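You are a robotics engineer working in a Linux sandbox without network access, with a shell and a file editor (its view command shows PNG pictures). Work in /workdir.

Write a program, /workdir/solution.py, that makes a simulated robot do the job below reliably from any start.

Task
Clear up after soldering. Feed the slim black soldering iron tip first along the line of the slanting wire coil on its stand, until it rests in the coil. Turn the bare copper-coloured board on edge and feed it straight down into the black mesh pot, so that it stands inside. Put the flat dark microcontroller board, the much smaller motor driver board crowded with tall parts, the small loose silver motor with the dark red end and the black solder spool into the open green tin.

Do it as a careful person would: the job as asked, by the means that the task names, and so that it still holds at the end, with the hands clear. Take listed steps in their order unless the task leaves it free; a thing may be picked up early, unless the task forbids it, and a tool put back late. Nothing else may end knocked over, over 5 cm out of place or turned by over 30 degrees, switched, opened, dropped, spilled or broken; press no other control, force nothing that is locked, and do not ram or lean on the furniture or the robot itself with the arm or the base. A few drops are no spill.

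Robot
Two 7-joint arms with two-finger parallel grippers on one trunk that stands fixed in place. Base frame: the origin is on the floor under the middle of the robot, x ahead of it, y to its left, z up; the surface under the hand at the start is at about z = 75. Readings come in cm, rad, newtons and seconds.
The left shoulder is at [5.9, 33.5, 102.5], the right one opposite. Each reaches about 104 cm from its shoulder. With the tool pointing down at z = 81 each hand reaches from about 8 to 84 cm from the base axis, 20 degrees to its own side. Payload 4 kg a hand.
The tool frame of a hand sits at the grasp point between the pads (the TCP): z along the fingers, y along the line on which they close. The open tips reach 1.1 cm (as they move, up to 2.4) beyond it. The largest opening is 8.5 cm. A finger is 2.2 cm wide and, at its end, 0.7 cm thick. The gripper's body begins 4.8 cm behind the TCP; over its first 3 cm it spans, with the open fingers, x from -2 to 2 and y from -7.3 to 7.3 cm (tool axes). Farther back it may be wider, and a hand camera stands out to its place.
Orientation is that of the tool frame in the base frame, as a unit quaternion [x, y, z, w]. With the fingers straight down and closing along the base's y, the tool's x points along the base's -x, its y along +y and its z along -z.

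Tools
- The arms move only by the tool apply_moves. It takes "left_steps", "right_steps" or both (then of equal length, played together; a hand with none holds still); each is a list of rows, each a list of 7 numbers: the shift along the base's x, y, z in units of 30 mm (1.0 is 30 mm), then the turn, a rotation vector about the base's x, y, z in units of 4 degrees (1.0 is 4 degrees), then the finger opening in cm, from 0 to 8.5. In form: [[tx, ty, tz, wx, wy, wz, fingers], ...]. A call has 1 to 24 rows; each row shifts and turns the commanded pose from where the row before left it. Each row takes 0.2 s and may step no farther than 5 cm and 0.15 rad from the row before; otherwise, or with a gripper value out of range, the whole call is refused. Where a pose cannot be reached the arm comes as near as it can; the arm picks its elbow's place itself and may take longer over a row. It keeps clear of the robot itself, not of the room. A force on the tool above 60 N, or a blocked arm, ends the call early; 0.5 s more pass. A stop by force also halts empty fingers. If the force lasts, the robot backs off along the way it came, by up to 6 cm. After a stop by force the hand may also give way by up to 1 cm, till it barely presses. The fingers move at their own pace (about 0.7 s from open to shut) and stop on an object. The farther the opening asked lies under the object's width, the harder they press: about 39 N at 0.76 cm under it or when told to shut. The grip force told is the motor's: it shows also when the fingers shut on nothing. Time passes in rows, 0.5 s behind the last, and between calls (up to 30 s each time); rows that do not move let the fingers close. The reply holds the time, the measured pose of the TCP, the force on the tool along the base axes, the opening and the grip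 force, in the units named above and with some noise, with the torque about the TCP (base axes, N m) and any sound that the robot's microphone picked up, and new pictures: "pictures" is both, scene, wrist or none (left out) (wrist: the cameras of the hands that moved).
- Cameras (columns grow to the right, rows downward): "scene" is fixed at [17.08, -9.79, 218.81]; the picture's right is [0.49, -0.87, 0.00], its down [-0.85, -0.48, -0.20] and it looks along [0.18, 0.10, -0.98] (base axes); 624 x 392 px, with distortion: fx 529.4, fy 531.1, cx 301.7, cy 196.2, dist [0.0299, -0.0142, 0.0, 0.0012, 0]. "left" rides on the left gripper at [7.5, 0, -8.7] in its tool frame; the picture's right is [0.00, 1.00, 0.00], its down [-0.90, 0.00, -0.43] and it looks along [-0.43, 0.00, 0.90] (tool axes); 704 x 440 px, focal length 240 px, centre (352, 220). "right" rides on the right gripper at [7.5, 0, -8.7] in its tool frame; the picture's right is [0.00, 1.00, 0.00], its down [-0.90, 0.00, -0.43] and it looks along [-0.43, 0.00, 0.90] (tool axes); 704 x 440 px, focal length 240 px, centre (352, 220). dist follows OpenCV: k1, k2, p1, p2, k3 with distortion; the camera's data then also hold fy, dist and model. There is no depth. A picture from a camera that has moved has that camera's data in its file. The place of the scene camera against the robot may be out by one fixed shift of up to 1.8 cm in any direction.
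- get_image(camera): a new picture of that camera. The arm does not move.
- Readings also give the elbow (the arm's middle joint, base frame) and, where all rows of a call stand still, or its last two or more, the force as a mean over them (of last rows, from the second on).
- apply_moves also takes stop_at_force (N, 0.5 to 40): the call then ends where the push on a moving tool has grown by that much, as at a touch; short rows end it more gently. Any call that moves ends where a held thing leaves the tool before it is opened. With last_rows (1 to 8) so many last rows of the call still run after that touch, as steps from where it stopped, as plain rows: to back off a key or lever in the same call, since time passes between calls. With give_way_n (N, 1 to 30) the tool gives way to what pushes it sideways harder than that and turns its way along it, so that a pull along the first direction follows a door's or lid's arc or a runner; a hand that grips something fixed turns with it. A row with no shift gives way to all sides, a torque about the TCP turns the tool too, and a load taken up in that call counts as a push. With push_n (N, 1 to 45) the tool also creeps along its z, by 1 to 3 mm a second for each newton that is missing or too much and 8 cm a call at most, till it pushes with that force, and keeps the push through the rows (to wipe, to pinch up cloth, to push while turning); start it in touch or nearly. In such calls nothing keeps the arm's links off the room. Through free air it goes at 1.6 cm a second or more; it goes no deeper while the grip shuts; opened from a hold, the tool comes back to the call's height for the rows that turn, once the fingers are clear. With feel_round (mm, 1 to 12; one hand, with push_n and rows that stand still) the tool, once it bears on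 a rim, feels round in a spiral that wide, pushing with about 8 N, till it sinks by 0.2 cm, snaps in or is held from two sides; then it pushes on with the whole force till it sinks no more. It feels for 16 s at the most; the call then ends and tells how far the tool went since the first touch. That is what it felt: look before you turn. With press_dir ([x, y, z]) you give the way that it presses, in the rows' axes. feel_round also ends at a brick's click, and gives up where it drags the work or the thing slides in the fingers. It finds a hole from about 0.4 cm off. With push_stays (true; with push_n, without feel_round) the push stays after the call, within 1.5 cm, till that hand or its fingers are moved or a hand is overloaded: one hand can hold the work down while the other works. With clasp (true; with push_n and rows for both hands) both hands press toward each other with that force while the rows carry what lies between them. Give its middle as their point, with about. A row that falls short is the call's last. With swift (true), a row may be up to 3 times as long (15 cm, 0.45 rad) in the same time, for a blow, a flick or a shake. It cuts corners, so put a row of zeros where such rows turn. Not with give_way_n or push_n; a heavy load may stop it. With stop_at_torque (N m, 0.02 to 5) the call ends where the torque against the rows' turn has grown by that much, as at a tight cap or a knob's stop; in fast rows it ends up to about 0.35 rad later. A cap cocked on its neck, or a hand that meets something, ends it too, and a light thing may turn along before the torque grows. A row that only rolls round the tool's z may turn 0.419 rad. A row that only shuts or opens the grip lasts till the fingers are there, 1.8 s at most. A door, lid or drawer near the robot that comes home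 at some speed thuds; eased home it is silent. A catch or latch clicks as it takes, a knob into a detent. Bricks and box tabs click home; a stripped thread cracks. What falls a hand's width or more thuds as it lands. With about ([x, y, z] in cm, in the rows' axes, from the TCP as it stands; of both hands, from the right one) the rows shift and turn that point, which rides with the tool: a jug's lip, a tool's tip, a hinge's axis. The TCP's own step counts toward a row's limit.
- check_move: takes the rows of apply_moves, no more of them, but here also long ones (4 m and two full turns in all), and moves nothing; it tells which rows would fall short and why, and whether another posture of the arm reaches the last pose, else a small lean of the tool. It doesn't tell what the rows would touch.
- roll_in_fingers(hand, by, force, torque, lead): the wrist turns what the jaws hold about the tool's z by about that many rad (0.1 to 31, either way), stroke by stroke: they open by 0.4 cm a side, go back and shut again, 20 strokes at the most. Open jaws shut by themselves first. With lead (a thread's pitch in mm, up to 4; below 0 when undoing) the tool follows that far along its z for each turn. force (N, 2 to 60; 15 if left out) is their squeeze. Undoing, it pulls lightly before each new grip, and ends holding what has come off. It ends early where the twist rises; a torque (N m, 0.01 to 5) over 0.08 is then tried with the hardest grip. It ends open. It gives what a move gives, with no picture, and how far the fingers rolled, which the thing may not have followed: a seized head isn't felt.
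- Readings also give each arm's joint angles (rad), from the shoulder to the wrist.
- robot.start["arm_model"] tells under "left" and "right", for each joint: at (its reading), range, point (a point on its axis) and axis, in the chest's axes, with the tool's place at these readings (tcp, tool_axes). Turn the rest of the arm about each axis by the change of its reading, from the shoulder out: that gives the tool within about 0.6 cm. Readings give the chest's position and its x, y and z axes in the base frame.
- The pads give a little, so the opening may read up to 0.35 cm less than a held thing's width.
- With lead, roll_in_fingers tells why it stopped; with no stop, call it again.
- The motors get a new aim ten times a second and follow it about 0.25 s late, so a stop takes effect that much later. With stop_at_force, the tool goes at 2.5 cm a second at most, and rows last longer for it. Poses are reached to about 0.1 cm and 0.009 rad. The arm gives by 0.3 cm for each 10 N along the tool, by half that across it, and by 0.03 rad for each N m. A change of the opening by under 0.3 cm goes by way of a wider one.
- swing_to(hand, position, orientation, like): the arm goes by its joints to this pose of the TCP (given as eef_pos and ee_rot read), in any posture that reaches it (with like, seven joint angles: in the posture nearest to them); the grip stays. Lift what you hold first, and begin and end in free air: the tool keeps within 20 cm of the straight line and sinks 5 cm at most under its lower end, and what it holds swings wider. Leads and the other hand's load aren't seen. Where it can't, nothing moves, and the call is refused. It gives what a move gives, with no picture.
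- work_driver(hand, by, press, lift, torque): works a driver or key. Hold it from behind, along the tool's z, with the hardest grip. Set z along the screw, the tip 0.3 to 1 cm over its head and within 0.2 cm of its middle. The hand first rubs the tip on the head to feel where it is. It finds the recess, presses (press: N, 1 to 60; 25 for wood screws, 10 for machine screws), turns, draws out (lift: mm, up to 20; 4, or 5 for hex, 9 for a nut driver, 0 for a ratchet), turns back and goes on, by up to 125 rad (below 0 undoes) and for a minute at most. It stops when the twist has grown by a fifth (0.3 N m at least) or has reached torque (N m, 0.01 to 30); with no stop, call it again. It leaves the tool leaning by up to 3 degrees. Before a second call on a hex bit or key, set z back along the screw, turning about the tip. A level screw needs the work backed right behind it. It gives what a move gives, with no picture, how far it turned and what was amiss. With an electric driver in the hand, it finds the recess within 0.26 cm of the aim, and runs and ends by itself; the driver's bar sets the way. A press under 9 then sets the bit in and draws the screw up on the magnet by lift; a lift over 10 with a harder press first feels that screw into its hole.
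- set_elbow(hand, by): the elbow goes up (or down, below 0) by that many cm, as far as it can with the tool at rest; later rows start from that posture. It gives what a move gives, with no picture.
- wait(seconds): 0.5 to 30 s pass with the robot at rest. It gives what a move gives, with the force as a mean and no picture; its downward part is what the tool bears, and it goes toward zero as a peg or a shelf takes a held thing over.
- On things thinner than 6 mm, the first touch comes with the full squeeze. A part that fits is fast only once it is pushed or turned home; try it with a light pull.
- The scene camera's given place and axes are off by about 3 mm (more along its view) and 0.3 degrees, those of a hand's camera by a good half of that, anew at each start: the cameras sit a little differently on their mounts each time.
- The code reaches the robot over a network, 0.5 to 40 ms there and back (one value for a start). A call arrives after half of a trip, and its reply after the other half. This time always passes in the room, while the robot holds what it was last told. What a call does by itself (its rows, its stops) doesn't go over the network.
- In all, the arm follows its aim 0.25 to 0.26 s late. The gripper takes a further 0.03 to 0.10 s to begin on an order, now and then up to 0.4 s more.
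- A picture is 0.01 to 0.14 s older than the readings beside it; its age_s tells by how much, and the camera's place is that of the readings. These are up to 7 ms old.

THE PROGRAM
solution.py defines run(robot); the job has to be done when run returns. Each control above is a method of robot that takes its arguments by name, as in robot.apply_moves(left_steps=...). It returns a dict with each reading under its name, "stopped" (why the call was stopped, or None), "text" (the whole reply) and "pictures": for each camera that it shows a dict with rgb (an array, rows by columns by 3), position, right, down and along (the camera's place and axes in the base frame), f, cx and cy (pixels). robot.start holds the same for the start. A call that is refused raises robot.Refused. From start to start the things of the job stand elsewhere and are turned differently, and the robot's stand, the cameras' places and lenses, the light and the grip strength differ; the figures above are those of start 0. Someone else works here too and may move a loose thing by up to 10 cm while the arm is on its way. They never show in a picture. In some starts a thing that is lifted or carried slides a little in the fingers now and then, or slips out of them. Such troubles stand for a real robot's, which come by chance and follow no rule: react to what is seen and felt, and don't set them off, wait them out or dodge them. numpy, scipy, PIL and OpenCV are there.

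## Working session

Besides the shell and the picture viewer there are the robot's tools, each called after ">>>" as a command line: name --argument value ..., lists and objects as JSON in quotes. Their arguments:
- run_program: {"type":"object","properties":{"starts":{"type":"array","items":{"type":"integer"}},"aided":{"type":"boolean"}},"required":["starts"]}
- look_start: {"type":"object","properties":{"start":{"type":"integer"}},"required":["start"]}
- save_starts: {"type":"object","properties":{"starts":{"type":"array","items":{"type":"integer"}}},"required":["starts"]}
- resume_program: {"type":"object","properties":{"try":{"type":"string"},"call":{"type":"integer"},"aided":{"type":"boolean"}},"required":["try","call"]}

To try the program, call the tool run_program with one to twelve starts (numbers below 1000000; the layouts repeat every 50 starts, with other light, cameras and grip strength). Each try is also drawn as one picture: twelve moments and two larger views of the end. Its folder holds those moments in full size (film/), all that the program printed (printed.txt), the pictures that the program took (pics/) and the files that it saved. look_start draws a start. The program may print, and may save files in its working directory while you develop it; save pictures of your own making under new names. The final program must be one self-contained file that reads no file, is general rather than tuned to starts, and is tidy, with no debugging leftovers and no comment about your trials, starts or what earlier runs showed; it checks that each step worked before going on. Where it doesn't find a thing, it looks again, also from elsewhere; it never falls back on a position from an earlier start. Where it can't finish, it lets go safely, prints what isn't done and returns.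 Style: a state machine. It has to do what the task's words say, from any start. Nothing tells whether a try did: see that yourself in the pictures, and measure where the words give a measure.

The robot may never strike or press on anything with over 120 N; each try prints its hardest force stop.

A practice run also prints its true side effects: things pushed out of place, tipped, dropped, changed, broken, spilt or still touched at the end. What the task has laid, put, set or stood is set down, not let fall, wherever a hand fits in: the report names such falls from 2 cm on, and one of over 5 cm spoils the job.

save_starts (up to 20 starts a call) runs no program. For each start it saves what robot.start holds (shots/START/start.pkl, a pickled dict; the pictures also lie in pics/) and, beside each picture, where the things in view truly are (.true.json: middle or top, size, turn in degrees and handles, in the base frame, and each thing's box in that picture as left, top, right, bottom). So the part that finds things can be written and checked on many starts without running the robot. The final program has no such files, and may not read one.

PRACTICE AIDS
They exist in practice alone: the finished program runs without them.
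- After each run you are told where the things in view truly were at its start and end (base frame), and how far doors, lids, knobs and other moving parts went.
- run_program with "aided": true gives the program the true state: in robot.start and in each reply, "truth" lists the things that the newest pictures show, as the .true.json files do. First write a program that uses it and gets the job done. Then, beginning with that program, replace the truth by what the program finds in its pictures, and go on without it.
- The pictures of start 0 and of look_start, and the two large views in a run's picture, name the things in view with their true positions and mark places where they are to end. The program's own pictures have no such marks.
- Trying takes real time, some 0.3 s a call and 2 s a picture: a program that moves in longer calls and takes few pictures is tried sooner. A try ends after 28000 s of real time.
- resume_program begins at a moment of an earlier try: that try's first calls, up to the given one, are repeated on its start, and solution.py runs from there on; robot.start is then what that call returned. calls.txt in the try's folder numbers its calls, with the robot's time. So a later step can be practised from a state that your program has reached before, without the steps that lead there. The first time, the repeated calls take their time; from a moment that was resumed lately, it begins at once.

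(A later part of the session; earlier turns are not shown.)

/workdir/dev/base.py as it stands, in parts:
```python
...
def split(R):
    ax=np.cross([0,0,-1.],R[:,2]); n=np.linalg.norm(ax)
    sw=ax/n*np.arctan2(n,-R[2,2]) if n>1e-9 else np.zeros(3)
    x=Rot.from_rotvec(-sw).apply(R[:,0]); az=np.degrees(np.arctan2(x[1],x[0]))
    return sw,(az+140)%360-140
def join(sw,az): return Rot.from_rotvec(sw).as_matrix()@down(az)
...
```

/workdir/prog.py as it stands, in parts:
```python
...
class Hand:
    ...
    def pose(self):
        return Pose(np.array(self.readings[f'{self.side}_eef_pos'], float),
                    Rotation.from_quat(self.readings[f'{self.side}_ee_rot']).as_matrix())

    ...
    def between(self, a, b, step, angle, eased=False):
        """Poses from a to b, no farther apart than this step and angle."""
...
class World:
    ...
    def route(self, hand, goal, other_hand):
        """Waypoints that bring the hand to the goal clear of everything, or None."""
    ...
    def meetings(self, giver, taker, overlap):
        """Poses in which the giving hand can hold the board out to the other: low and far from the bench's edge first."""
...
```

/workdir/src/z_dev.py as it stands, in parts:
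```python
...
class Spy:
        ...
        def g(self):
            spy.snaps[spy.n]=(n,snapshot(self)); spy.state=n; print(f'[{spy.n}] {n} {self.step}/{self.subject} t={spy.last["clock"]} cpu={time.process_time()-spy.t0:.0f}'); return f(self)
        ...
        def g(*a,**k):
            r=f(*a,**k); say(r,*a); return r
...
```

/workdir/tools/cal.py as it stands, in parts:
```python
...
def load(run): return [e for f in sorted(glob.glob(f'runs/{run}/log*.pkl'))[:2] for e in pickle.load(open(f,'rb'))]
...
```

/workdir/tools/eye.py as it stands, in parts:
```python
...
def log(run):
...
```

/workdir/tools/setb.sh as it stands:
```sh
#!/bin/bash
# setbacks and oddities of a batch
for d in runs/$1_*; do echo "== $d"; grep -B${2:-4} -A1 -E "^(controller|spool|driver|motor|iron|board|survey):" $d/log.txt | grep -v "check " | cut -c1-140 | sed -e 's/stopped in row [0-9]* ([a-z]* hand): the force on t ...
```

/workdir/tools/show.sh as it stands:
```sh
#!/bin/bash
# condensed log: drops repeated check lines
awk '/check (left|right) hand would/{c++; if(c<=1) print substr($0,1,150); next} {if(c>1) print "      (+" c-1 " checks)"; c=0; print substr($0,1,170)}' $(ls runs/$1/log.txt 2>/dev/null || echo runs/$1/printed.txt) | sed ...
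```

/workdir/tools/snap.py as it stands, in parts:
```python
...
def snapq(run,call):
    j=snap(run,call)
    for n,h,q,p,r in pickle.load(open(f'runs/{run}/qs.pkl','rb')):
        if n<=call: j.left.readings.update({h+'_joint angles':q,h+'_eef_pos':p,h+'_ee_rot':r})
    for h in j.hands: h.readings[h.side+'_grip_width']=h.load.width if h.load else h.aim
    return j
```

```bash
cd /workdir && cp prog.py dev/prog_039.py; tools/setb.sh 039 5 | cut -c1-150 | head -150
```

```text
== runs/039_start100
 [208] lean 17.386696953662366; [301] covered True; [304] covered True;
== runs/039_start101
   [112] spot r2.5 v1 iron#4 0.73 seen 0.97 [48.66 -8.68 75.  ] -0 err [-0.14  0.12] -0.2
   [115] spot r2.5 v1 iron#4 0.67 seen 0.96 [48.7  -8.78 75.  ] -0 err [-0.1   0.02] -0.3
   TRUTH cordless soldering iron [48.8, -8.8, 75.6] -> [56.2, -8.3, 75.6] -79.0 90
   [121] fingers left -0.10 w0.0 g31.3 F[0.4, 0.0, -0.9] p[47.42 -8.86 77.59] z[ 0.17 -0.   -0.98] az-0
   [122] fingers left 2.80 w2.78 g0.1 F[0.7, 0.4, -0.3] p[47.42 -8.86 77.59] z[ 0.17 -0.   -0.98] az-0
iron: the fingers missed the iron
[122] recover iron/iron t=160.3 cpu=73
 [218] lean 14.970763907449319; [325] covered True; [328] covered True;
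== runs/039_start102
   [155] 235.6 left STOP p[52.93, -24.19, 77.21] F[-0.1, 0.6, 0.6] w5.75
   TRUTH copper perfboard [52.7, -24.1, 75.1] -> [52.6, -24.6, 75.1] -108.0 0
   [156] fingers left 3.70 w4.03 g2.6 F[0.4, 0.8, 2.3] p[ 52.99 -24.25  77.61] z[ 0.33 -0.11 -0.94] az-18
   TRUTH copper perfboard [52.6, -24.6, 75.1] -> [52.3, -25.3, 75.1] -108.0 0
   [157] fingers left 5.70 w5.7 g0.1 F[0.0, 0.7, 3.2] p[ 52.91 -24.18  77.33] z[ 0.33 -0.11 -0.94] az-18
board: the fingers missed the board
[157] recover board/board t=238.5 cpu=74
--
   [356] spot r2.5 v1 tin#0 0.89 seen 0.92 [46.59 22.2  75.  ] 130 err [-0.21 -0.1 ] -0.2
   [358] HELD motor off [-0.54 -0.04  0.14] 22.6 w 2.19 z 81.3
   [362] 581.9 left STOP p[43.82, 19.15, 82.92] F[-0.8, 0.4, 0.6] w2.19
   [365] HELD motor off [-0.51  0.03  0.16] 13.3 w 2.19 z 88.0
   [366] spot r2.5 v1 tin#0 0.88 seen 0.93 [46.58 22.17 75.  ] 130 err [-0.22 -0.13] -0.2
motor: the motor finds no way down into the tin
[366] recover motor/motor t=585.0 cpu=140
 [212] lean 14.544134431555543;
== runs/039_start103
   [173] 259.5 left STOP p[60.48, -15.95, 77.23] F[0.8, 0.0, 0.0] w5.72
   TRUTH copper perfboard [60.1, -16.0, 75.1] -> [60.1, -15.2, 75.1] -89.0 0
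   [174] 261.2 left stopped in row 3 (left hand): the held thing left the tool;  p[60.5, -15.98, 77.64] F[-1.2, 0.1, 1.6] w3.7
   [174] fingers left 3.70 w3.7 g0.7 F[-1.2, 0.1, 1.6] p[ 60.5  -15.98  77.64] z[ 0.34  0.01 -0.94] az1
   [175] fingers left 5.70 w5.72 g0.0 F[0.5, -0.8, -0.4] p[ 60.49 -16.08  77.64] z[ 0.34  0.01 -0.94] az1
board: the fingers missed the board
[175] recover board/board t=262.7 cpu=76
--
   [194] fingers left 3.70 w4.94 g42.2 F[-0.5, -0.5, 3.4] p[ 60.7  -15.29  77.37] z[ 0.34  0.   -0.94] az1
   [195] HELD board off [-0.02  0.02  0.  ] -0.1 w 4.94 z 78.9
[195] hand_over board/board t=282.3 cpu=77
   [197] HELD board off [-2.04 -0.64  5.83] -3.1 w 3.75 z 81.2
   [197] 287.4 left stopped in row 13 (left hand): the held thing left the tool; p[51.96, -18.93, 83.57] F[-0.4, -0.6, 0.4] w3.75
board: the board left the fingers
[197] recover board/board t=287.4 cpu=79
--
   [228] 324.4 left STOP p[51.71, -18.64, 77.22] F[-0.1, -0.2, -0.1] w5.76
   [229] fingers left 3.70 w4.92 g41.5 F[0.1, 0.4, 3.9] p[ 51.75 -18.65  77.38] z[ 0.34 -0.01 -0.94] az-2
   [230] HELD board off [ 0.05 -0.02 -0.01] -0.2 w 4.92 z 78.7
[230] hand_over board/board t=327.7 cpu=81
   [233] HELD board off [-5.11  0.21  4.39] -40.2 w 3.74 z 81.7
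board: the board left the fingers
[233] recover board/board t=337.5 cpu=83
 [306] lean 16.488506362699987;
== runs/039_start104
 [199] lean 15.716368688913326;
== runs/039_start105
   [150] HELD board off [ 0.02  0.   -0.03] -0.0 w 4.95 z 78.9
[150] hand_over board/board t=221.4 cpu=80
   [152] HELD board off [-6.89  4.71 21.53] 0 w 3.78 z 85.1
   [152] 228.1 left stopped in row 14 (left hand): the held thing left the tool; p[43.0, -19.43, 87.47] F[1.2, 1.4, -0.1] w3.78
   SOUND ], [0.0001, 0.0, 1.0]] heard: thud stopped in row 14 (left hand): the held thing left the 
board: the board left the fingers
[152] recover board/board t=228.1 cpu=83
   TRUTH copper perfboard [38.3, -20.1, 62.6] -> [32.8, -17.4, 0.1] -13.0 180
   SOUND 0.0], [0.0, 0.0, 1.0]] heard: thud
[153] find_lost board/board t=229.8 cpu=83
   [234] spot r3 v2 board#1 0.42 seen 0.99 [ 87.46 -39.12  75.  ] 103 err [ 54.66 -21.72] -64.4
board: the board is not to be found
[234] recover board/board t=302.0 cpu=88
--
   [308] SWING clock: 371.9
left_eef_pos: [40.01, 41.82, 105.9]
left_ee_rot: [1.0, 0.001, 0.001, 0.002]
left_contac [0.546, 0.457, -0.089, 0.965, 0.04, 1.719, -0.627]
   [314] spot r3 v2 board#1 0.41 seen 0.99 [ 87.42 -39.09  75.  ] 103 err [ 54.62 -21.69] -64.0
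board: the board is not to be found
[314] recover board/board t=377.9 cpu=92
   [391] spot r3 v2 board#1 0.42 seen 0.99 [ 87.43 -39.14  75.  ] 103 err [ 54.63 -21.74] -64.4
board: the board is not to be found
[391] recover board/board t=445.0 cpu=97
--
   [456] fingers left 3.00 w4.23 g31.8 F[0.2, -0.3, 0.6] p[55.46  0.81 77.55] z[-0.  0. -1.] az-116
   [457] HELD driver off [ 0.2  -0.01 -0.01] -0.0 w 4.23 z 79.0
[457] place_part driver/driver t=538.4 cpu=106
   [459] HELD driver off [ 0.94 -0.36  3.86] -0.2 w 3.05 z 78.9
   [459] 540.6 left stopped in row 5 (left hand): the held thing left the tool;  p[55.42, 2.78, 81.46] F[0.0, -0.1, -0.5] w3.05
driver: the driver left the fingers
[459] recover driver/driver t=540.6 cpu=107

== runs/039_start106
   [143] spot r2.5 v1 board#1 0.97 seen 0.97 [ 43.66 -22.32  75.  ] 108 err [-0.04 -0.02] -0.0
   [146] 218.0 left STOP p[44.01, -22.24, 77.24] F[0.8, -0.7, 0.8] w5.77
   [147] fingers left 3.70 w4.93 g23.6 F[0.1, 0.4, 2.7] p[ 43.99 -22.25  77.39] z[ 0.33  0.1  -0.94] az18
   [148] HELD board off [-0.62  0.41  1.77] -0.1 w 3.76 z 76.9
   [148] 220.7 left stopped in row 5 (left hand): the held thing left the tool;  p[44.06, -22.27, 79.28] F[0.7, 0.7, 0.9] w3.76
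board: the board left the fingers
[148] recover board/board t=220.7 cpu=74
 [222] lean 17.12520478829985;
== runs/039_start107
   [153] fingers left 3.70 w4.89 g41.3 F[0.0, 0.0, 2.3] p[ 55.62 -18.18  77.38] z[ 0.34  0.04 -0.94] az7
   [154] HELD board off [-0.02 -0.01  0.04] -0.1 w 4.89 z 78.8
[154] hand_over board/board t=215.0 cpu=76
   [157] HELD board off [-2.77 -2.33  4.65] -27.3 w 3.73 z 80.6
   [157] 222.3 left stopped in row 2 (left hand): the held thing left the tool;  p[57.5, -10.82, 82.93] F[0.9, 2.0, -0.8] w3.73
board: the board left the fingers
[157] recover board/board t=222.3 cpu=77
 [227] lean 14.93683750552307;
== runs/039_start108
 [190] lean 16.309369438487543;
== runs/039_start109
 [222] lean 18.49549797121137; [332] covered True;
```

```bash
cd /workdir && tools/show.sh 039_start105 | sed -n 30,56p; tools/show.sh 039_start103 | sed -n 38,100p
```

```text
[128] feed_iron iron/iron t=174.2 cpu=74
   TRUTH iron stand [62.0, -7.9, 78.2] -> [61.8, -7.3, 78.2] -90.0 0
   [130] 182.5 left STOP p[61.85, -10.43, 85.43] F[-0.4, -0.1, 1.1] w1.15
   TRUTH iron stand [61.8, -7.3, 78.2] -> [62.0, -7.5, 78.2] -89.0 0
   [132] 189.3 left STOP p[61.93, -8.21, 83.52] F[-0.1, 0.7, 0.1] w1.15
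[132] leave_iron iron/iron t=189.3 cpu=74
   [133] fingers left 2.35 w2.33 g0.1 F[-0.3, 0.2, 0.1] p[61.97 -8.37 83.49] z[ 0.   -0.68 -0.73] az90
   [138] spot r12 v1 stand#3 0.81 seen 0.97 [62.  -7.3 75. ] -90 err [0.1 0.1] -1.0
   [138] shift handle [-0.01 -0.13] 0.82
[138] take_board board/board t=199.3 cpu=75
   [142] spot r2.5 v1 board#1 0.99 seen 0.97 [ 43.47 -37.12  75.  ] 2 err [-0.03 -0.02] 0.2
   [145] spot r2.5 v1 board#1 0.99 seen 0.97 [ 43.53 -37.15  75.  ] 2 err [ 0.03 -0.05] 0.2
   [148] 218.2 left STOP p[43.6, -37.57, 77.2] F[-0.6, 0.9, -0.6] w5.77
   [149] fingers left 3.70 w4.95 g32.4 F[0.3, 0.4, 3.1] p[ 43.55 -37.56  77.36] z[ 0.01 -0.34 -0.94] az-88
   [150] HELD board off [ 0.02  0.   -0.03] -0.0 w 4.95 z 78.9
[150] hand_over board/board t=221.4 cpu=80
   [152] HELD board off [-6.89  4.71 21.53] 0 w 3.78 z 85.1
   [152] 228.1 left stopped in row 14 (left hand): the held thing left the tool; p[43.0, -19.43, 87.47] F[1.2, 1.4, -0.1] w3.78
   SOUND ], [0.0001, 0.0, 1.0]] heard: thud stopped in row 14 (left hand): the held thing left the 
board: the board left the fingers
[152] recover board/board t=228.1 cpu=83
   TRUTH copper perfboard [38.3, -20.1, 62.6] -> [32.8, -17.4, 0.1] -13.0 180
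   SOUND 0.0], [0.0, 0.0, 1.0]] heard: thud
[153] find_lost board/board t=229.8 cpu=83
   [234] spot r3 v2 board#1 0.42 seen 0.99 [ 87.46 -39.12  75.  ] 103 err [ 54.66 -21.72] -64.4
board: the board is not to be found
[234] recover board/board t=302.0 cpu=88
   [136] spot r12 v1 stand#3 0.82 seen 0.97 [62.03 -2.33 75.  ] -90 err [0.03 0.07] -0.3
   [136] shift handle [ 0.06 -0.24] 0.84
[136] move_aside board/board t=206.8 cpu=74
   [141] spot r2.5 v1 board#1 0.99 seen 0.97 [ 60.66 -15.54  75.  ] 152 err [-0.04 -0.04] 0.7
   [144] spot r2.5 v1 board#1 0.98 seen 0.97 [ 60.63 -15.5   75.  ] 151 err [-0.07 -0.  ] 0.5
   [148] 223.6 right stopped in row 10 (right hand): the force on the tool change p[60.82, -15.11, 77.21] F[0.1, 0.3, -0.1] w5.71
   [149] fingers right 3.70 w4.9 g41.7 F[-1.3, -0.2, 2.9] p[ 60.82 -15.04  77.37] z[ 0.16  0.3  -0.94] az61
   [150] HELD board off [0.07 0.03 0.  ] -0.0 w 4.9 z 78.9
   [154] 235.3 right STOP p[60.47, -15.95, 77.39] F[0.1, -0.5, 0.8] w4.9
   [155] fingers right 5.50 w5.57 g0.0 F[-0.3, 0.1, -0.3] p[ 60.58 -15.95  77.38] z[ 0.34 -0.   -0.94] az-0
   [159] spot r2.5 v1 board#1 0.99 seen 0.97 [ 60.01 -16.01  75.  ] 91 err [-0.09 -0.01] -0.2
[159] take_board board/board t=240.8 cpu=75
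   [164] spot r2.5 v1 board#1 0.98 seen 0.97 [ 60.13 -16.01  75.  ] 91 err [ 0.03 -0.01] -0.0
   [167] spot r2.5 v1 board#1 0.97 seen 0.97 [ 60.03 -15.99  75.  ] 91 err [-0.07  0.01] 0.0
   [173] 259.5 left STOP p[60.48, -15.95, 77.23] F[0.8, 0.0, 0.0] w5.72
   TRUTH copper perfboard [60.1, -16.0, 75.1] -> [60.1, -15.2, 75.1] -89.0 0
   [174] 261.2 left stopped in row 3 (left hand): the held thing left the tool;  p[60.5, -15.98, 77.64] F[-1.2, 0.1, 1.6] w3.7
   [174] fingers left 3.70 w3.7 g0.7 F[-1.2, 0.1, 1.6] p[ 60.5  -15.98  77.64] z[ 0.34  0.01 -0.94] az1
   [175] fingers left 5.70 w5.72 g0.0 F[0.5, -0.8, -0.4] p[ 60.49 -16.08  77.64] z[ 0.34  0.01 -0.94] az1
board: the fingers missed the board
[175] recover board/board t=262.7 cpu=76
[176] take_board board/board t=264.6 cpu=76
   [179] spot r2.5 v1 board#1 0.97 seen 0.97 [ 60.13 -15.19  75.  ] 91 err [-0.07  0.01] 0.2
   [182] spot r2.5 v1 board#1 0.98 seen 0.97 [ 60.18 -15.2   75.  ] 91 err [-0.02  0.  ] -0.1
   [185] spot r2.5 v1 board#1 0.97 seen 0.97 [ 60.13 -15.24  75.  ] 91 err [-0.07 -0.04] 0.1
   [193] 278.8 left STOP p[60.68, -15.19, 77.21] F[-0.4, 0.8, 1.1] w5.72
   [194] fingers left 3.70 w4.94 g42.2 F[-0.5, -0.5, 3.4] p[ 60.7  -15.29  77.37] z[ 0.34  0.   -0.94] az1
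   [195] HELD board off [-0.02  0.02  0.  ] -0.1 w 4.94 z 78.9
[195] hand_over board/board t=282.3 cpu=77
   [197] HELD board off [-2.04 -0.64  5.83] -3.1 w 3.75 z 81.2
   [197] 287.4 left stopped in row 13 (left hand): the held thing left the tool; p[51.96, -18.93, 83.57] F[-0.4, -0.6, 0.4] w3.75
board: the board left the fingers
[197] recover board/board t=287.4 cpu=79
[198] find_lost board/board t=289.3 cpu=79
   [213] spot r3 v2 board#1 0.99 seen 0.99 [ 51.3  -18.62  75.  ] 88 err [ 0.   -0.02] 0.5
[213] take_board board/board t=305.2 cpu=80
   [218] spot r2.5 v1 board#1 0.98 seen 0.97 [ 51.37 -18.62  75.  ] 88 err [ 0.07 -0.02] 0.2
   [221] spot r2.5 v1 board#1 0.97 seen 0.97 [ 51.29 -18.61  75.  ] 89 err [-0.01 -0.01] 0.6
   [228] 324.4 left STOP p[51.71, -18.64, 77.22] F[-0.1, -0.2, -0.1] w5.76
   [229] fingers left 3.70 w4.92 g41.5 F[0.1, 0.4, 3.9] p[ 51.75 -18.65  77.38] z[ 0.34 -0.01 -0.94] az-2
   [230] HELD board off [ 0.05 -0.02 -0.01] -0.2 w 4.92 z 78.7
[230] hand_over board/board t=327.7 cpu=81
   [233] HELD board off [-5.11  0.21  4.39] -40.2 w 3.74 z 81.7
board: the board left the fingers
[233] recover board/board t=337.5 cpu=83
   [234] 338.2 left stopped in row 2 (left hand): the held thing left the tool;  p[52.07, -18.84, 83.72] F[-0.2, 0.5, -0.1] w3.74
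[234] find_lost board/board t=338.2 cpu=83
   [250] spot r3 v2 board#1 0.99 seen 0.99 [ 51.88 -21.21  75.  ] 31 err [-0.02 -0.01] 0.3
[250] take_board board/board t=359.3 cpu=85
   [255] spot r2.5 v1 board#1 0.98 seen 0.97 [ 51.88 -21.16  75.  ] 31 err [-0.02  0.04] 0.2
   [258] spot r2.5 v1 board#1 0.97 seen 0.97 [ 51.87 -21.16  75.  ] 31 err [-0.03  0.04] 0.3
   [266] 379.4 left STOP p[51.94, -21.55, 77.22] F[0.8, 0.7, 1.9] w5.75
   [267] fingers left 3.70 w4.94 g42.2 F[0.4, -0.1, 3.6] p[ 51.92 -21.56  77.39] z[ 0.18 -0.3  -0.94] az-59
   [268] HELD board off [0.08 0.01 0.03] -0.1 w 4.94 z 78.8
[268] hand_over board/board t=382.4 cpu=85
   [278] fingers right 0.00 w0.15 g34.8 F[-0.1, 0.3, -0.1] p[ 52.13 -27.52  84.47] z[-0.    0.77 -0.64] az0
   [279] HELD board off [ 0.06  0.07 -0.05] 0.3 w 0.15 z 81.6
   [279] fingers left 6.45 w6.48 g0.1 F[-1.0, 0.6, 0.0] p[ 52.14 -22.82  83.65] z[ 0.   -0.87 -0.49] az-90
[280] feed_board board/board t=401.3 cpu=87
   [285] HELD board off [0.11 0.02 0.38] 0.2 w 0.15 z 89.6
   [286] spot r2.5 v1 pot#2 0.58 seen 0.79 [ 57.47 -51.72  75.  ] 2 err [0.07 0.08] 0.3
   [293] 425.3 right stopped in row 18 (right hand): the force on the tool change p[57.5, -52.16, 83.57] F[-0.3, 0.9, 0.0] w0.15
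   [294] fingers right 0.79 w0.8 g0.0 F[0.6, 0.4, -0.1] p[ 57.5  -52.16  83.57] z[ 0.   -0.08 -1.  ] az-0
```

View /workdir/runs/039_start105/film.png

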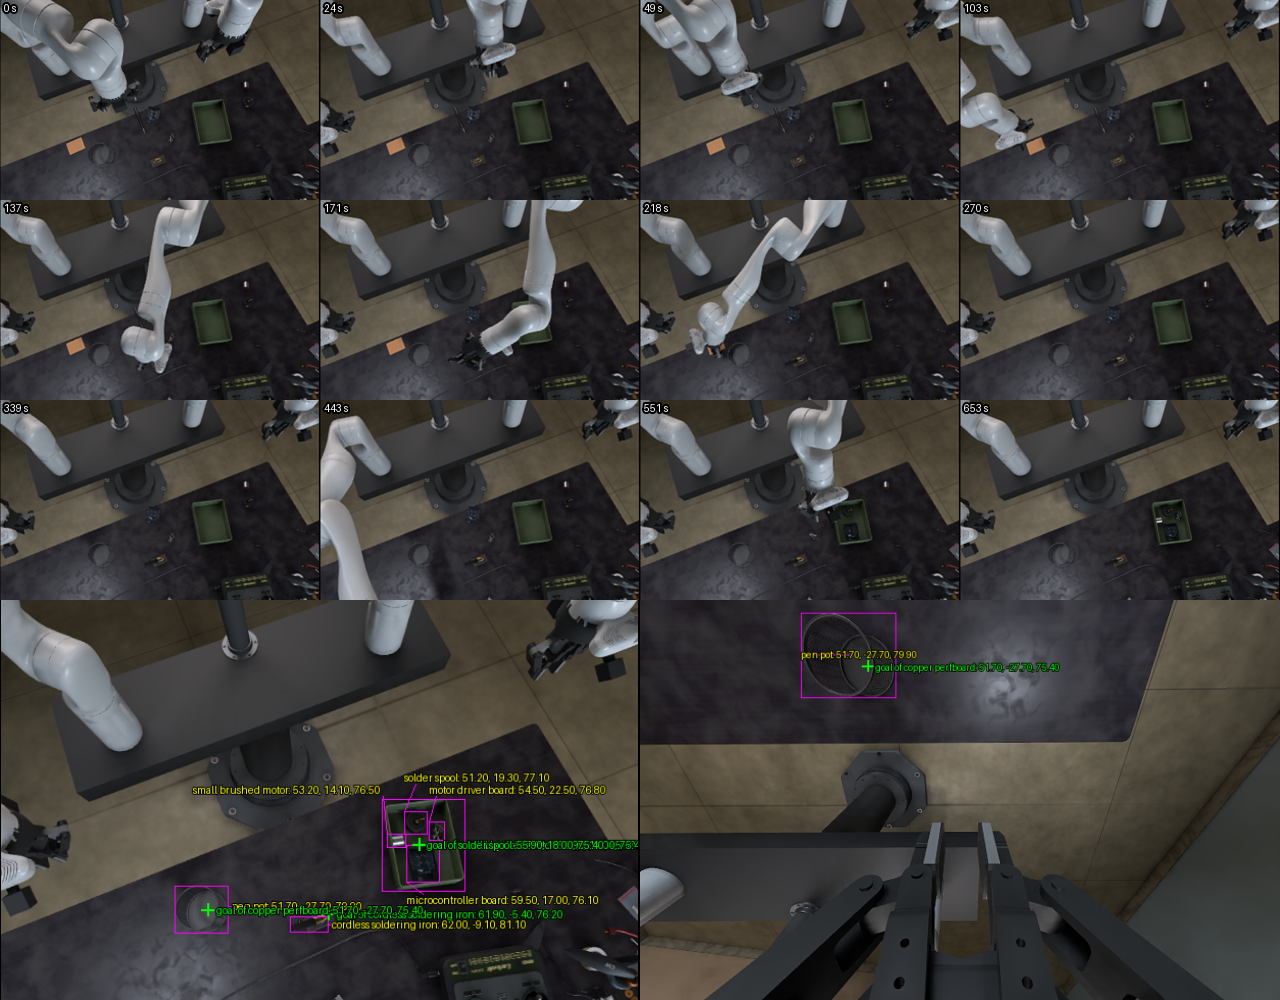

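```bash
cd /workdir && cat > tools/slips.py <<'E'
import glob,re,collections,sys
picks=collections.Counter(); outs=collections.Counter(); miss=collections.Counter()
for d in sorted(glob.glob('runs/03[0-9]_start*')+glob.glob('runs/0[4-9]*_start*')):
    try: L=open(d+'/log.txt').read().split('\n')
    except: continue
    st='';o='';last=None
    for l in L:
        m=re.match(r'\[(\d+)\] (\w+) (\w+)/(\w+)',l)
        if m: st,sub=m[2],m[4]
        m=re.match(r'\s+\[(\d+)\] fingers (\w+) (\S+) w(\S+) g(\S+)',l)
        if m and float(m[5])>8 and float(m[4])>0.08:
            k=sub+('/faces' if float(m[4])<0.3 else ''); picks[k]+=1; last=k; o+=f' {k[:3] if "/" not in k else "fac"}'
        if 'left the fingers' in l and last: outs[last]+=1; o+='!'+st[:6]
        if 'missed' in l: miss[sub]+=1; o+=' miss-'+sub[:3]
        if 'turned in' in l: o+='~'
    if '!' in o or 'miss' in o: print(d[5:],o)
print(picks,outs,miss,sep='\n')
E
python3 -m tools.slips
```

```text
035_start59  iro boa boa boa boa boa boa boa boa miss-boa boa con spo dri mot
035_start63  iro boa fac!feed_b con!place_ con spo!place_ dri mot
036_start56  miss-iro iro boa fac con spo dri mot
036_start64  miss-iro iro boa boa fac con spo dri mot
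036_start67  iro boa boa!hand_o miss-con dri boa boa fac con spo dri mot
037_start68  miss-iro iro boa boa fac con spo dri mot
037_start69  iro boa!move_a miss-boa boa boa fac con spo dri!take_p dri dri dri mot mot mot
038_start81  iro boa fac!feed_b boa boa fac!feed_b boa fac con spo!take_p spo dri mot
038_start83  iro boa boa fac!feed_b con spo dri mot
038_start85  miss-iro iro boa!hand_o boa fac con spo dri mot
038_start89  iro!aim_ir iro iro boa fac con spo dri mot
039_start101  miss-iro iro boa fac con spo dri mot
039_start102  iro miss-boa boa fac con spo dri mot mot
039_start103  iro boa miss-boa boa!hand_o boa!hand_o boa fac con spo dri mot
039_start105  iro boa!hand_o con spo dri!place_ dri mot
039_start106  iro boa!take_b boa fac con spo dri mot
039_start107  iro boa!hand_o boa fac con spo dri mot
Counter({'board': 77, 'controller': 47, 'driver': 47, 'motor': 47, 'iron': 45, 'spool': 44, 'board/faces': 43})
Counter({'board': 8, 'board/faces': 4, 'spool': 2, 'driver': 2, 'controller': 1, 'iron': 1})
Counter({'iron': 5, 'board': 4, 'controller': 1})
```

```bash
cd /workdir && cat src/b2_shapes.py
```

```text
# ---------------------------------------------------------------- shapes and grasps

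CAMERA = Pose(np.array([7.5, 0.0, -8.7]), turn([0, 1, 0], -25.5) @ turn(UP, 90))     # in its tool frame
TIN_FLOOR = POT_FLOOR = BENCH + 0.4
POT_RIM, POT_RADIUS = BENCH + 9.8, 3.72
SHOULDER = np.array([3.5, 0.0, 0.6])            # where the iron's handle ends, in its frame


def tip_reach(opening):
    """How far the finger tips stand out beyond the TCP."""
    return np.sqrt(5.75 ** 2 - (opening / 2 - 0.55) ** 2) - 3.3


@functools.lru_cache(maxsize=256)
def gripper_boxes(opening):
    """Boxes (x0, y0, z0, x1, y1, z1) round the hand, in the tool frame and mirrored in y."""
    pad, tip = opening / 2, tip_reach(opening)
    levels = np.linspace(tip - 4.8, -6.5, 4)
    widths = np.linspace(pad + 3.1, 6.3 + 0.12 * opening, 4)
    return np.array([
        (-1.1, pad, tip - 0.7, 1.1, pad + 0.7, tip),
        (-1.1, pad, tip - 3.0, 1.1, pad + 1.3, tip - 0.7),
        (-1.1, pad, tip - 3.7, 1.1, pad + 1.9, tip - 3.0),
        (-1.8, pad, tip - 4.2, 1.8, pad + 2.3, tip - 3.7),
        (-1.9, pad, tip - 4.8, 1.9, pad + 2.7, tip - 4.2),
        *((-2.0, pad * (1 - k / 3), levels[k], 2.0, widths[k], levels[k - 1]) for k in range(1, 4)),
        (-2.0, 0.0, -9.0, 2.0, widths[-1], -6.5),
        (-3.8, 0.0, -14.0, 3.8, 3.8, -7.8),
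        (3.8, 0.0, -11.4, 9.8, 1.9, -8.2),
        (-5.6, 0.0, -11.6, -3.8, 1.8, -8.2),
        (3.5, 0.0, -16.5, 8.0, 4.5, -14.0),
        (-4.7, 0.0, -37.0, 4.7, 4.7, -14.0)])


def corners(box):
    return np.array(list(itertools.product(*np.reshape(box, (2, 3)).T)))


def bounds(model):
    x, y, z = model.size
    return np.array([-x / 2, -y / 2, 0, x / 2, y / 2, z])


def box_distance(points, boxes):
    """Distance of each point from the nearest of the boxes."""
    squares = 0
    for axis, values in enumerate(np.ascontiguousarray(points.T)):
        squares = squares + np.maximum(np.maximum(boxes[:, [axis]] - values, values - boxes[:, [axis + 3]]), 0) ** 2
    return np.sqrt(squares.min(axis=0))


def edge_points(boxes, spacing):
    """Points on the edges of some of the hand's boxes, on both sides."""
    points = np.vstack([segment(a, b, spacing) for box in boxes
                        for a, b in itertools.combinations(corners(box), 2) if np.sum(a != b) == 1])
    return np.vstack([points, points * (1, -1, 1)])


def finger_points(opening):
    """Points on the fingers and the front of the gripper, in the tool frame."""
    return edge_points(gripper_boxes(opening)[:9], 0.4)


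def surface(model):
    """Points on a thing's walls and top, in its own frame."""
    x, y, z = np.array(model.size) * (0.5, 0.5, 1)
    if model.name == 'stand':
        across = np.array([np.cross([0, 1, 0], COIL_AXIS), [0, 1, 0]])
        coil = [COIL_SEAT + s * COIL_AXIS + circle(0.85, 0.6) @ across for s in np.linspace(-0.5, COIL_LENGTH, 10)]
        plate = np.vstack([segment((*a, 0.3), (*b, 0.3), 0.5) for a, b in outline(x, y)])
        return np.vstack([plate, *coil])
    if model.name == 'propeller':
        hub = [np.column_stack([circle(1.6, 0.5), np.full(20, h)]) for h in np.arange(15.5, z)]
        return np.vstack([*hub, *(segment((-x, side * y / 2, 22.3), (x, side * y / 2, 22.3), 0.5) for side in (1, -1))])
    loops = []
    scales = {'tin': (1, 0.965), 'pot': (1,)}.get(model.name, (1, 0.6, 0.2))
    for scale in scales:
        loop = circle(x, 0.5) if model.round else np.vstack([segment(a, b, 0.45) for a, b in outline(x, y)])
        heights = np.arange(z, 0, -0.9) if scale > 0.9 else [z]
        loops += [np.column_stack([loop * scale, np.full(len(loop), h)]) for h in heights]
    return np.vstack(loops)


@dataclass(frozen=True)
class Grasp:
    tool: Pose                                  # in the thing's frame
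    width: float
    opening: float
    cost: float
    slack: float = 0.5                          # by how much the width may turn out otherwise


def grasps(azimuths, width, point, lowest, pitches, rolls=(0,), spare=(1.8, 0.9), cost=0.0, slack=0.5):
    """Grasps round a point of a thing that leave the fingers `lowest` above the surface."""
    for azimuth, pitch, roll, extra in itertools.product(azimuths, pitches, rolls, spare):
        R = pointing_down(azimuth, pitch, roll)
        depth = (point[2] - lowest - 1.1 * abs(R[2, 0]) - (width / 2 + extra / 2 + 0.3) * abs(R[2, 1])) / -R[2, 2]
        tool = Pose(np.array(point) + R[:, 2] * (depth - tip_reach(width)), R)
        lean = abs(pitch - pitches[0]) + max(-pitch - 12, 0) + 1.5 * abs(roll)
        yield Grasp(tool, width, min(width + extra, 8.5), cost + lean / 25 + 0.6 * (spare[0] - extra), slack)


def edge_grasps(azimuths, width, cost=0.0):
    """Grasps of the thin board: the hand leans, so that a corner of each pad bites its edge."""
    for azimuth, pitch in itertools.product(azimuths, (-20, 20)):
        R = pointing_down(azimuth, pitch)
        corner = np.array([-1.1 * np.sign(pitch), 0, tip_reach(width + 0.7)])
        yield Grasp(Pose(-R @ corner, R), width, width + 0.7, cost)


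@functools.cache
def grasps_of(model):
    leans, all_round = (0, 12, -12, 24, -24, 34, -34), range(0, 360, 15)
    if model.tumbled and model.round:
        width, spare, slack = {'driver': (3.2, 3.0, 1.5), 'motor': (2.4, 1.8, 0.5), 'spool': (4.4, 2.4, 1.0)}[model.name]
        return [*grasps(all_round, width, (0, 0, 1.2), 0.25, leans, spare=(spare, spare - 0.9), slack=slack)]
    return [*itertools.chain(*{
        'iron': [grasps((0,), 1.2, (-0.9, 0, 0.6), 0.08, (10, 0, 18), spare=(1.6, 0.8))],
        'board': [edge_grasps((90, 270), 5.0), edge_grasps((0, 180), 6.6, cost=1.5)],
        'controller': [grasps((90, 270), 5.6, (0, 0.3, 0.7), 0.12, leans),
                       grasps((0, 180), 6.9, (0, 0, 0.7), 0.12, leans, spare=(1.4, 0.9), cost=2.0)],
        # From the side it is taken off its middle, where a pad would be caught between two of its stiff wires.
        'driver': [grasps((90, 270), 4.3, (0, 0, 1.3), 0.25, leans),
                   *(grasps((0, 180), 2.3, (x, 0, 1.3), 0.25, leans, (0, 10, -10), cost=0.4) for x in (0.75, -0.75))],
        'motor': [grasps((90, 270), 2.4, (0, 0, 1.2), 0.2, leans, (0, 10, -10, 20, -20))],
        'spool': [grasps(all_round, 4.4, (0, 0, 1.2), 0.25, leans)]}[model.name])]


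@dataclass(frozen=True)
class Load:
    """A thing in a hand."""
    model: Model
    pose: Pose                                  # in the tool frame
    width: float


class Obstacles:
    """Points that the hand has to keep away from, each with a margin of its own."""

    def __init__(self, things, clutter, *more):
        points = [match.pose.apply(SURFACES[match.model]) for match in things]
        self.points = np.vstack([*points, *more, clutter])
        self.margins = np.zeros(len(self.points))
        self.margins[len(self.points) - len(clutter):] = np.where(clutter[:, 2] > BENCH + 12, 2.0, 0.0)

    def room(self, tool, opening, load=None):
        """Free room round the hand and what it holds, up to 3 cm."""
        q = tool.local(self.points)
        near = (abs(q[:, 0] - 1) < 14) & (abs(q[:, 1]) < 11) & (abs(q[:, 2] + 15) < 27)
        q, margins = q[near], self.margins[near]
        distance = box_distance(np.column_stack([q[:, 0], abs(q[:, 1]), q[:, 2]]), gripper_boxes(round(opening, 1)))
        if load:
            distance = np.minimum(distance, solid_distance(load.model, load.pose.local(q)))
        return float(np.min(distance - margins, initial=3.0))

    def gaps(self, frame, grid, levels):
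        """For each level and each cell of a grid in this frame, the distance to all that comes up so far."""
        q = frame.local(self.points)
        cells = np.round((q[:, 1::-1] - grid.origin[::-1]) * grid.per_cm).astype(int)
        inside = np.all((cells >= 0) & (cells < grid.shape), axis=1) & (q[:, 2] < levels[-1] + 4)
        tops = np.full(grid.shape, -9.0, np.float32)
        np.maximum.at(tops, tuple(cells[inside].T), q[inside, 2])
        tops = cv2.morphologyEx(tops, cv2.MORPH_CLOSE, np.ones((int(1.5 * grid.per_cm) | 1,) * 2, np.uint8))
        return np.array([cv2.distanceTransform(np.uint8(tops < z), cv2.DIST_L2, 5) for z in levels]) / grid.per_cm


def solid_distance(model, points):
    """Distance from a thing of points given in its frame."""
    if model.round:
        points = np.column_stack([np.hypot(*points[:, :2].T), np.zeros(len(points)), points[:, 2]])
    return box_distance(points, bounds(model)[None])


def lowest_point(tool, opening, load=None):
    boxes = gripper_boxes(round(opening, 1))
    up = tool.R[2] * (1, -np.sign(tool.R[2, 1]), 1)
    low = tool.p[2] + np.minimum(boxes[:, :3] * up, boxes[:, 3:] * up).sum(axis=1).min()
    return min(low, (tool @ load.pose).apply(corners(bounds(load.model)))[:, 2].min()) if load else low


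SURFACES = {model: surface(model) for model in MODELS}
```

```bash
cd /workdir && cat > tools/meet.py <<'E'
from tools.snap import *
import glob
for d in sorted(glob.glob('runs/03[89]_start*')):
    run=d[5:]; sn=pickle.load(open(d+'/snaps.pkl','rb'))
    for k,(st,_) in sn.items():
        if st!='hand_over': continue
        j=snapq(run,k); h=j.left; t=time.time()
        if hasattr(j.world,'front') : pass
        front=j.world.things['stand'].pose.p[0]-57+35.4
        for goal in itertools.islice(j.world.meetings(h,j.right,S.OVERLAP),5):
            r=j.world.route(h,goal,j.right)
            if r: break
        chain=[h.pose]+(r or [])
        P=[(b@h.load.pose).p for b in chain]
        path=np.array([(p@h.load.pose).p for a,b in zip(chain,chain[1:]) for p in h.between(a,b,0.5,100)])
        print(run,k,f'{time.time()-t:.1f}s',' '.join(f'({p[0]-front:.0f},{p[1]:.0f},{p[2]-75:.1f})' for p in P),f'len {len(path)/2:.0f}')
E
python3 -m tools.meet
```

```text
038_start76 154 1.6s (2,-18,3.0) (13,-10,6.5) len 14
038_start77 158 1.9s (13,-15,2.8) (14,-8,6.5) len 9
038_start78 149 1.7s (3,-18,2.9) (14,-8,6.5) len 17
038_start79 172 1.4s (11,-20,2.8) (11,-20,6.5) len 4
038_start81 153 1.4s (4,-37,2.9) (10,-22,6.5) len 18
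038_start81 231 1.4s (8,-30,2.9) (10,-22,6.5) len 10
038_start81 277 1.4s (7,-34,2.9) (10,-22,6.5) len 15
038_start83 178 1.2s (10,-30,2.7) (12,-30,6.5) len 4
038_start85 179 1.2s (6,-16,2.9) (14,-10,6.5) len 12
038_start85 213 1.3s (6,-20,2.8) (14,-10,6.5) len 14
038_start86 184 1.3s (8,-30,2.9) (13,-28,6.5) len 6
038_start88 152 1.3s (6,-24,2.8) (10,-22,6.5) len 6
038_start89 223 1.2s (8,-27,2.8) (13,-30,6.5) len 6
039_start100 170 1.7s (11,-4,3.8) (13,-4,6.5) len 4
039_start101 179 1.3s (10,-18,3.7) (13,-10,6.5) len 10
039_start102 177 1.6s (16,-25,3.9) (13,-30,6.5) len 6
039_start103 195 1.7s (18,-15,3.9) (11,-19,6.3) (12,-20,6.5) len 10
039_start103 230 1.6s (11,-19,3.7) (12,-20,6.5) len 3
039_start103 268 1.4s (11,-21,3.8) (12,-24,6.5) len 3
039_start104 161 1.5s (14,-18,3.9) (13,-10,6.5) len 10
039_start105 150 2.5s (3,-37,3.9) (3,-35,9.5) (2,8,11.2) (2,7,11.5) (16,-1,9.5) (16,-6,6.5) len 74
039_start106 180 1.3s (4,-23,4.0) (14,-6,6.5) len 21
039_start107 154 1.1s (10,-18,3.8) (13,-10,6.5) len 10
039_start107 189 1.1s (13,-12,3.9) (12,-8,6.1) (13,-10,6.5) len 6
039_start108 154 1.5s (5,-33,3.8) (14,-8,6.5) len 29
039_start109 180 1.7s (9,-30,3.9) (7,-29,9.5) (-4,8,6.2) (-3,7,6.5) (7,-9,9.5) (7,-14,6.5) len 72
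```

```bash
cd /workdir && grep -h " check " runs/03[6-9]_*/log.txt | sed -e 's/.*check //' | cut -c1-110 | sed -e 's/[0-9.]\+/N/g' | sort | uniq -c | sort -rn | head; grep -c " check " runs/03[6-9]_*/log.txt | grep -v ":0" | tr '\n' ' '; grep -h "no clear way" runs/03[6-9]_*/log.txt | wc -l; sed -n 1,12p tools/eye.py
```

```text
2
import numpy as np,time,sys,os,pickle
from tools.dat import *
from prog import *
TR={'tin':'battery tin','board':'copper perfboard','pot':'pen pot','stand':'iron stand','iron':'cordless soldering iron','controller':'microcontroller board','driver':'motor driver board','motor':'small brushed motor','spool':'solder spool'}
def tpose(T,n):
    t=T[TR[n]]; return t['centre'][0],t['centre'][1],t['yaw']+(90 if n=='iron' else 0)
def err(m,T):
    x,y,a=tpose(T,m.model.name); return np.hypot(m.pose.p[0]-x,m.pose.p[1]-y),(wrap(m.pose.yaw-a,m.model.period) if m.model.period else 0)
I=Pose(np.zeros(3))
np.set_printoptions(precision=2,suppress=True,linewidth=200)
def load_in(s): return s['load'] and Load(MODELS[s['load'][0]],Pose(*s['load'][1:3]),s['load'][3])
def view(s,L):
```

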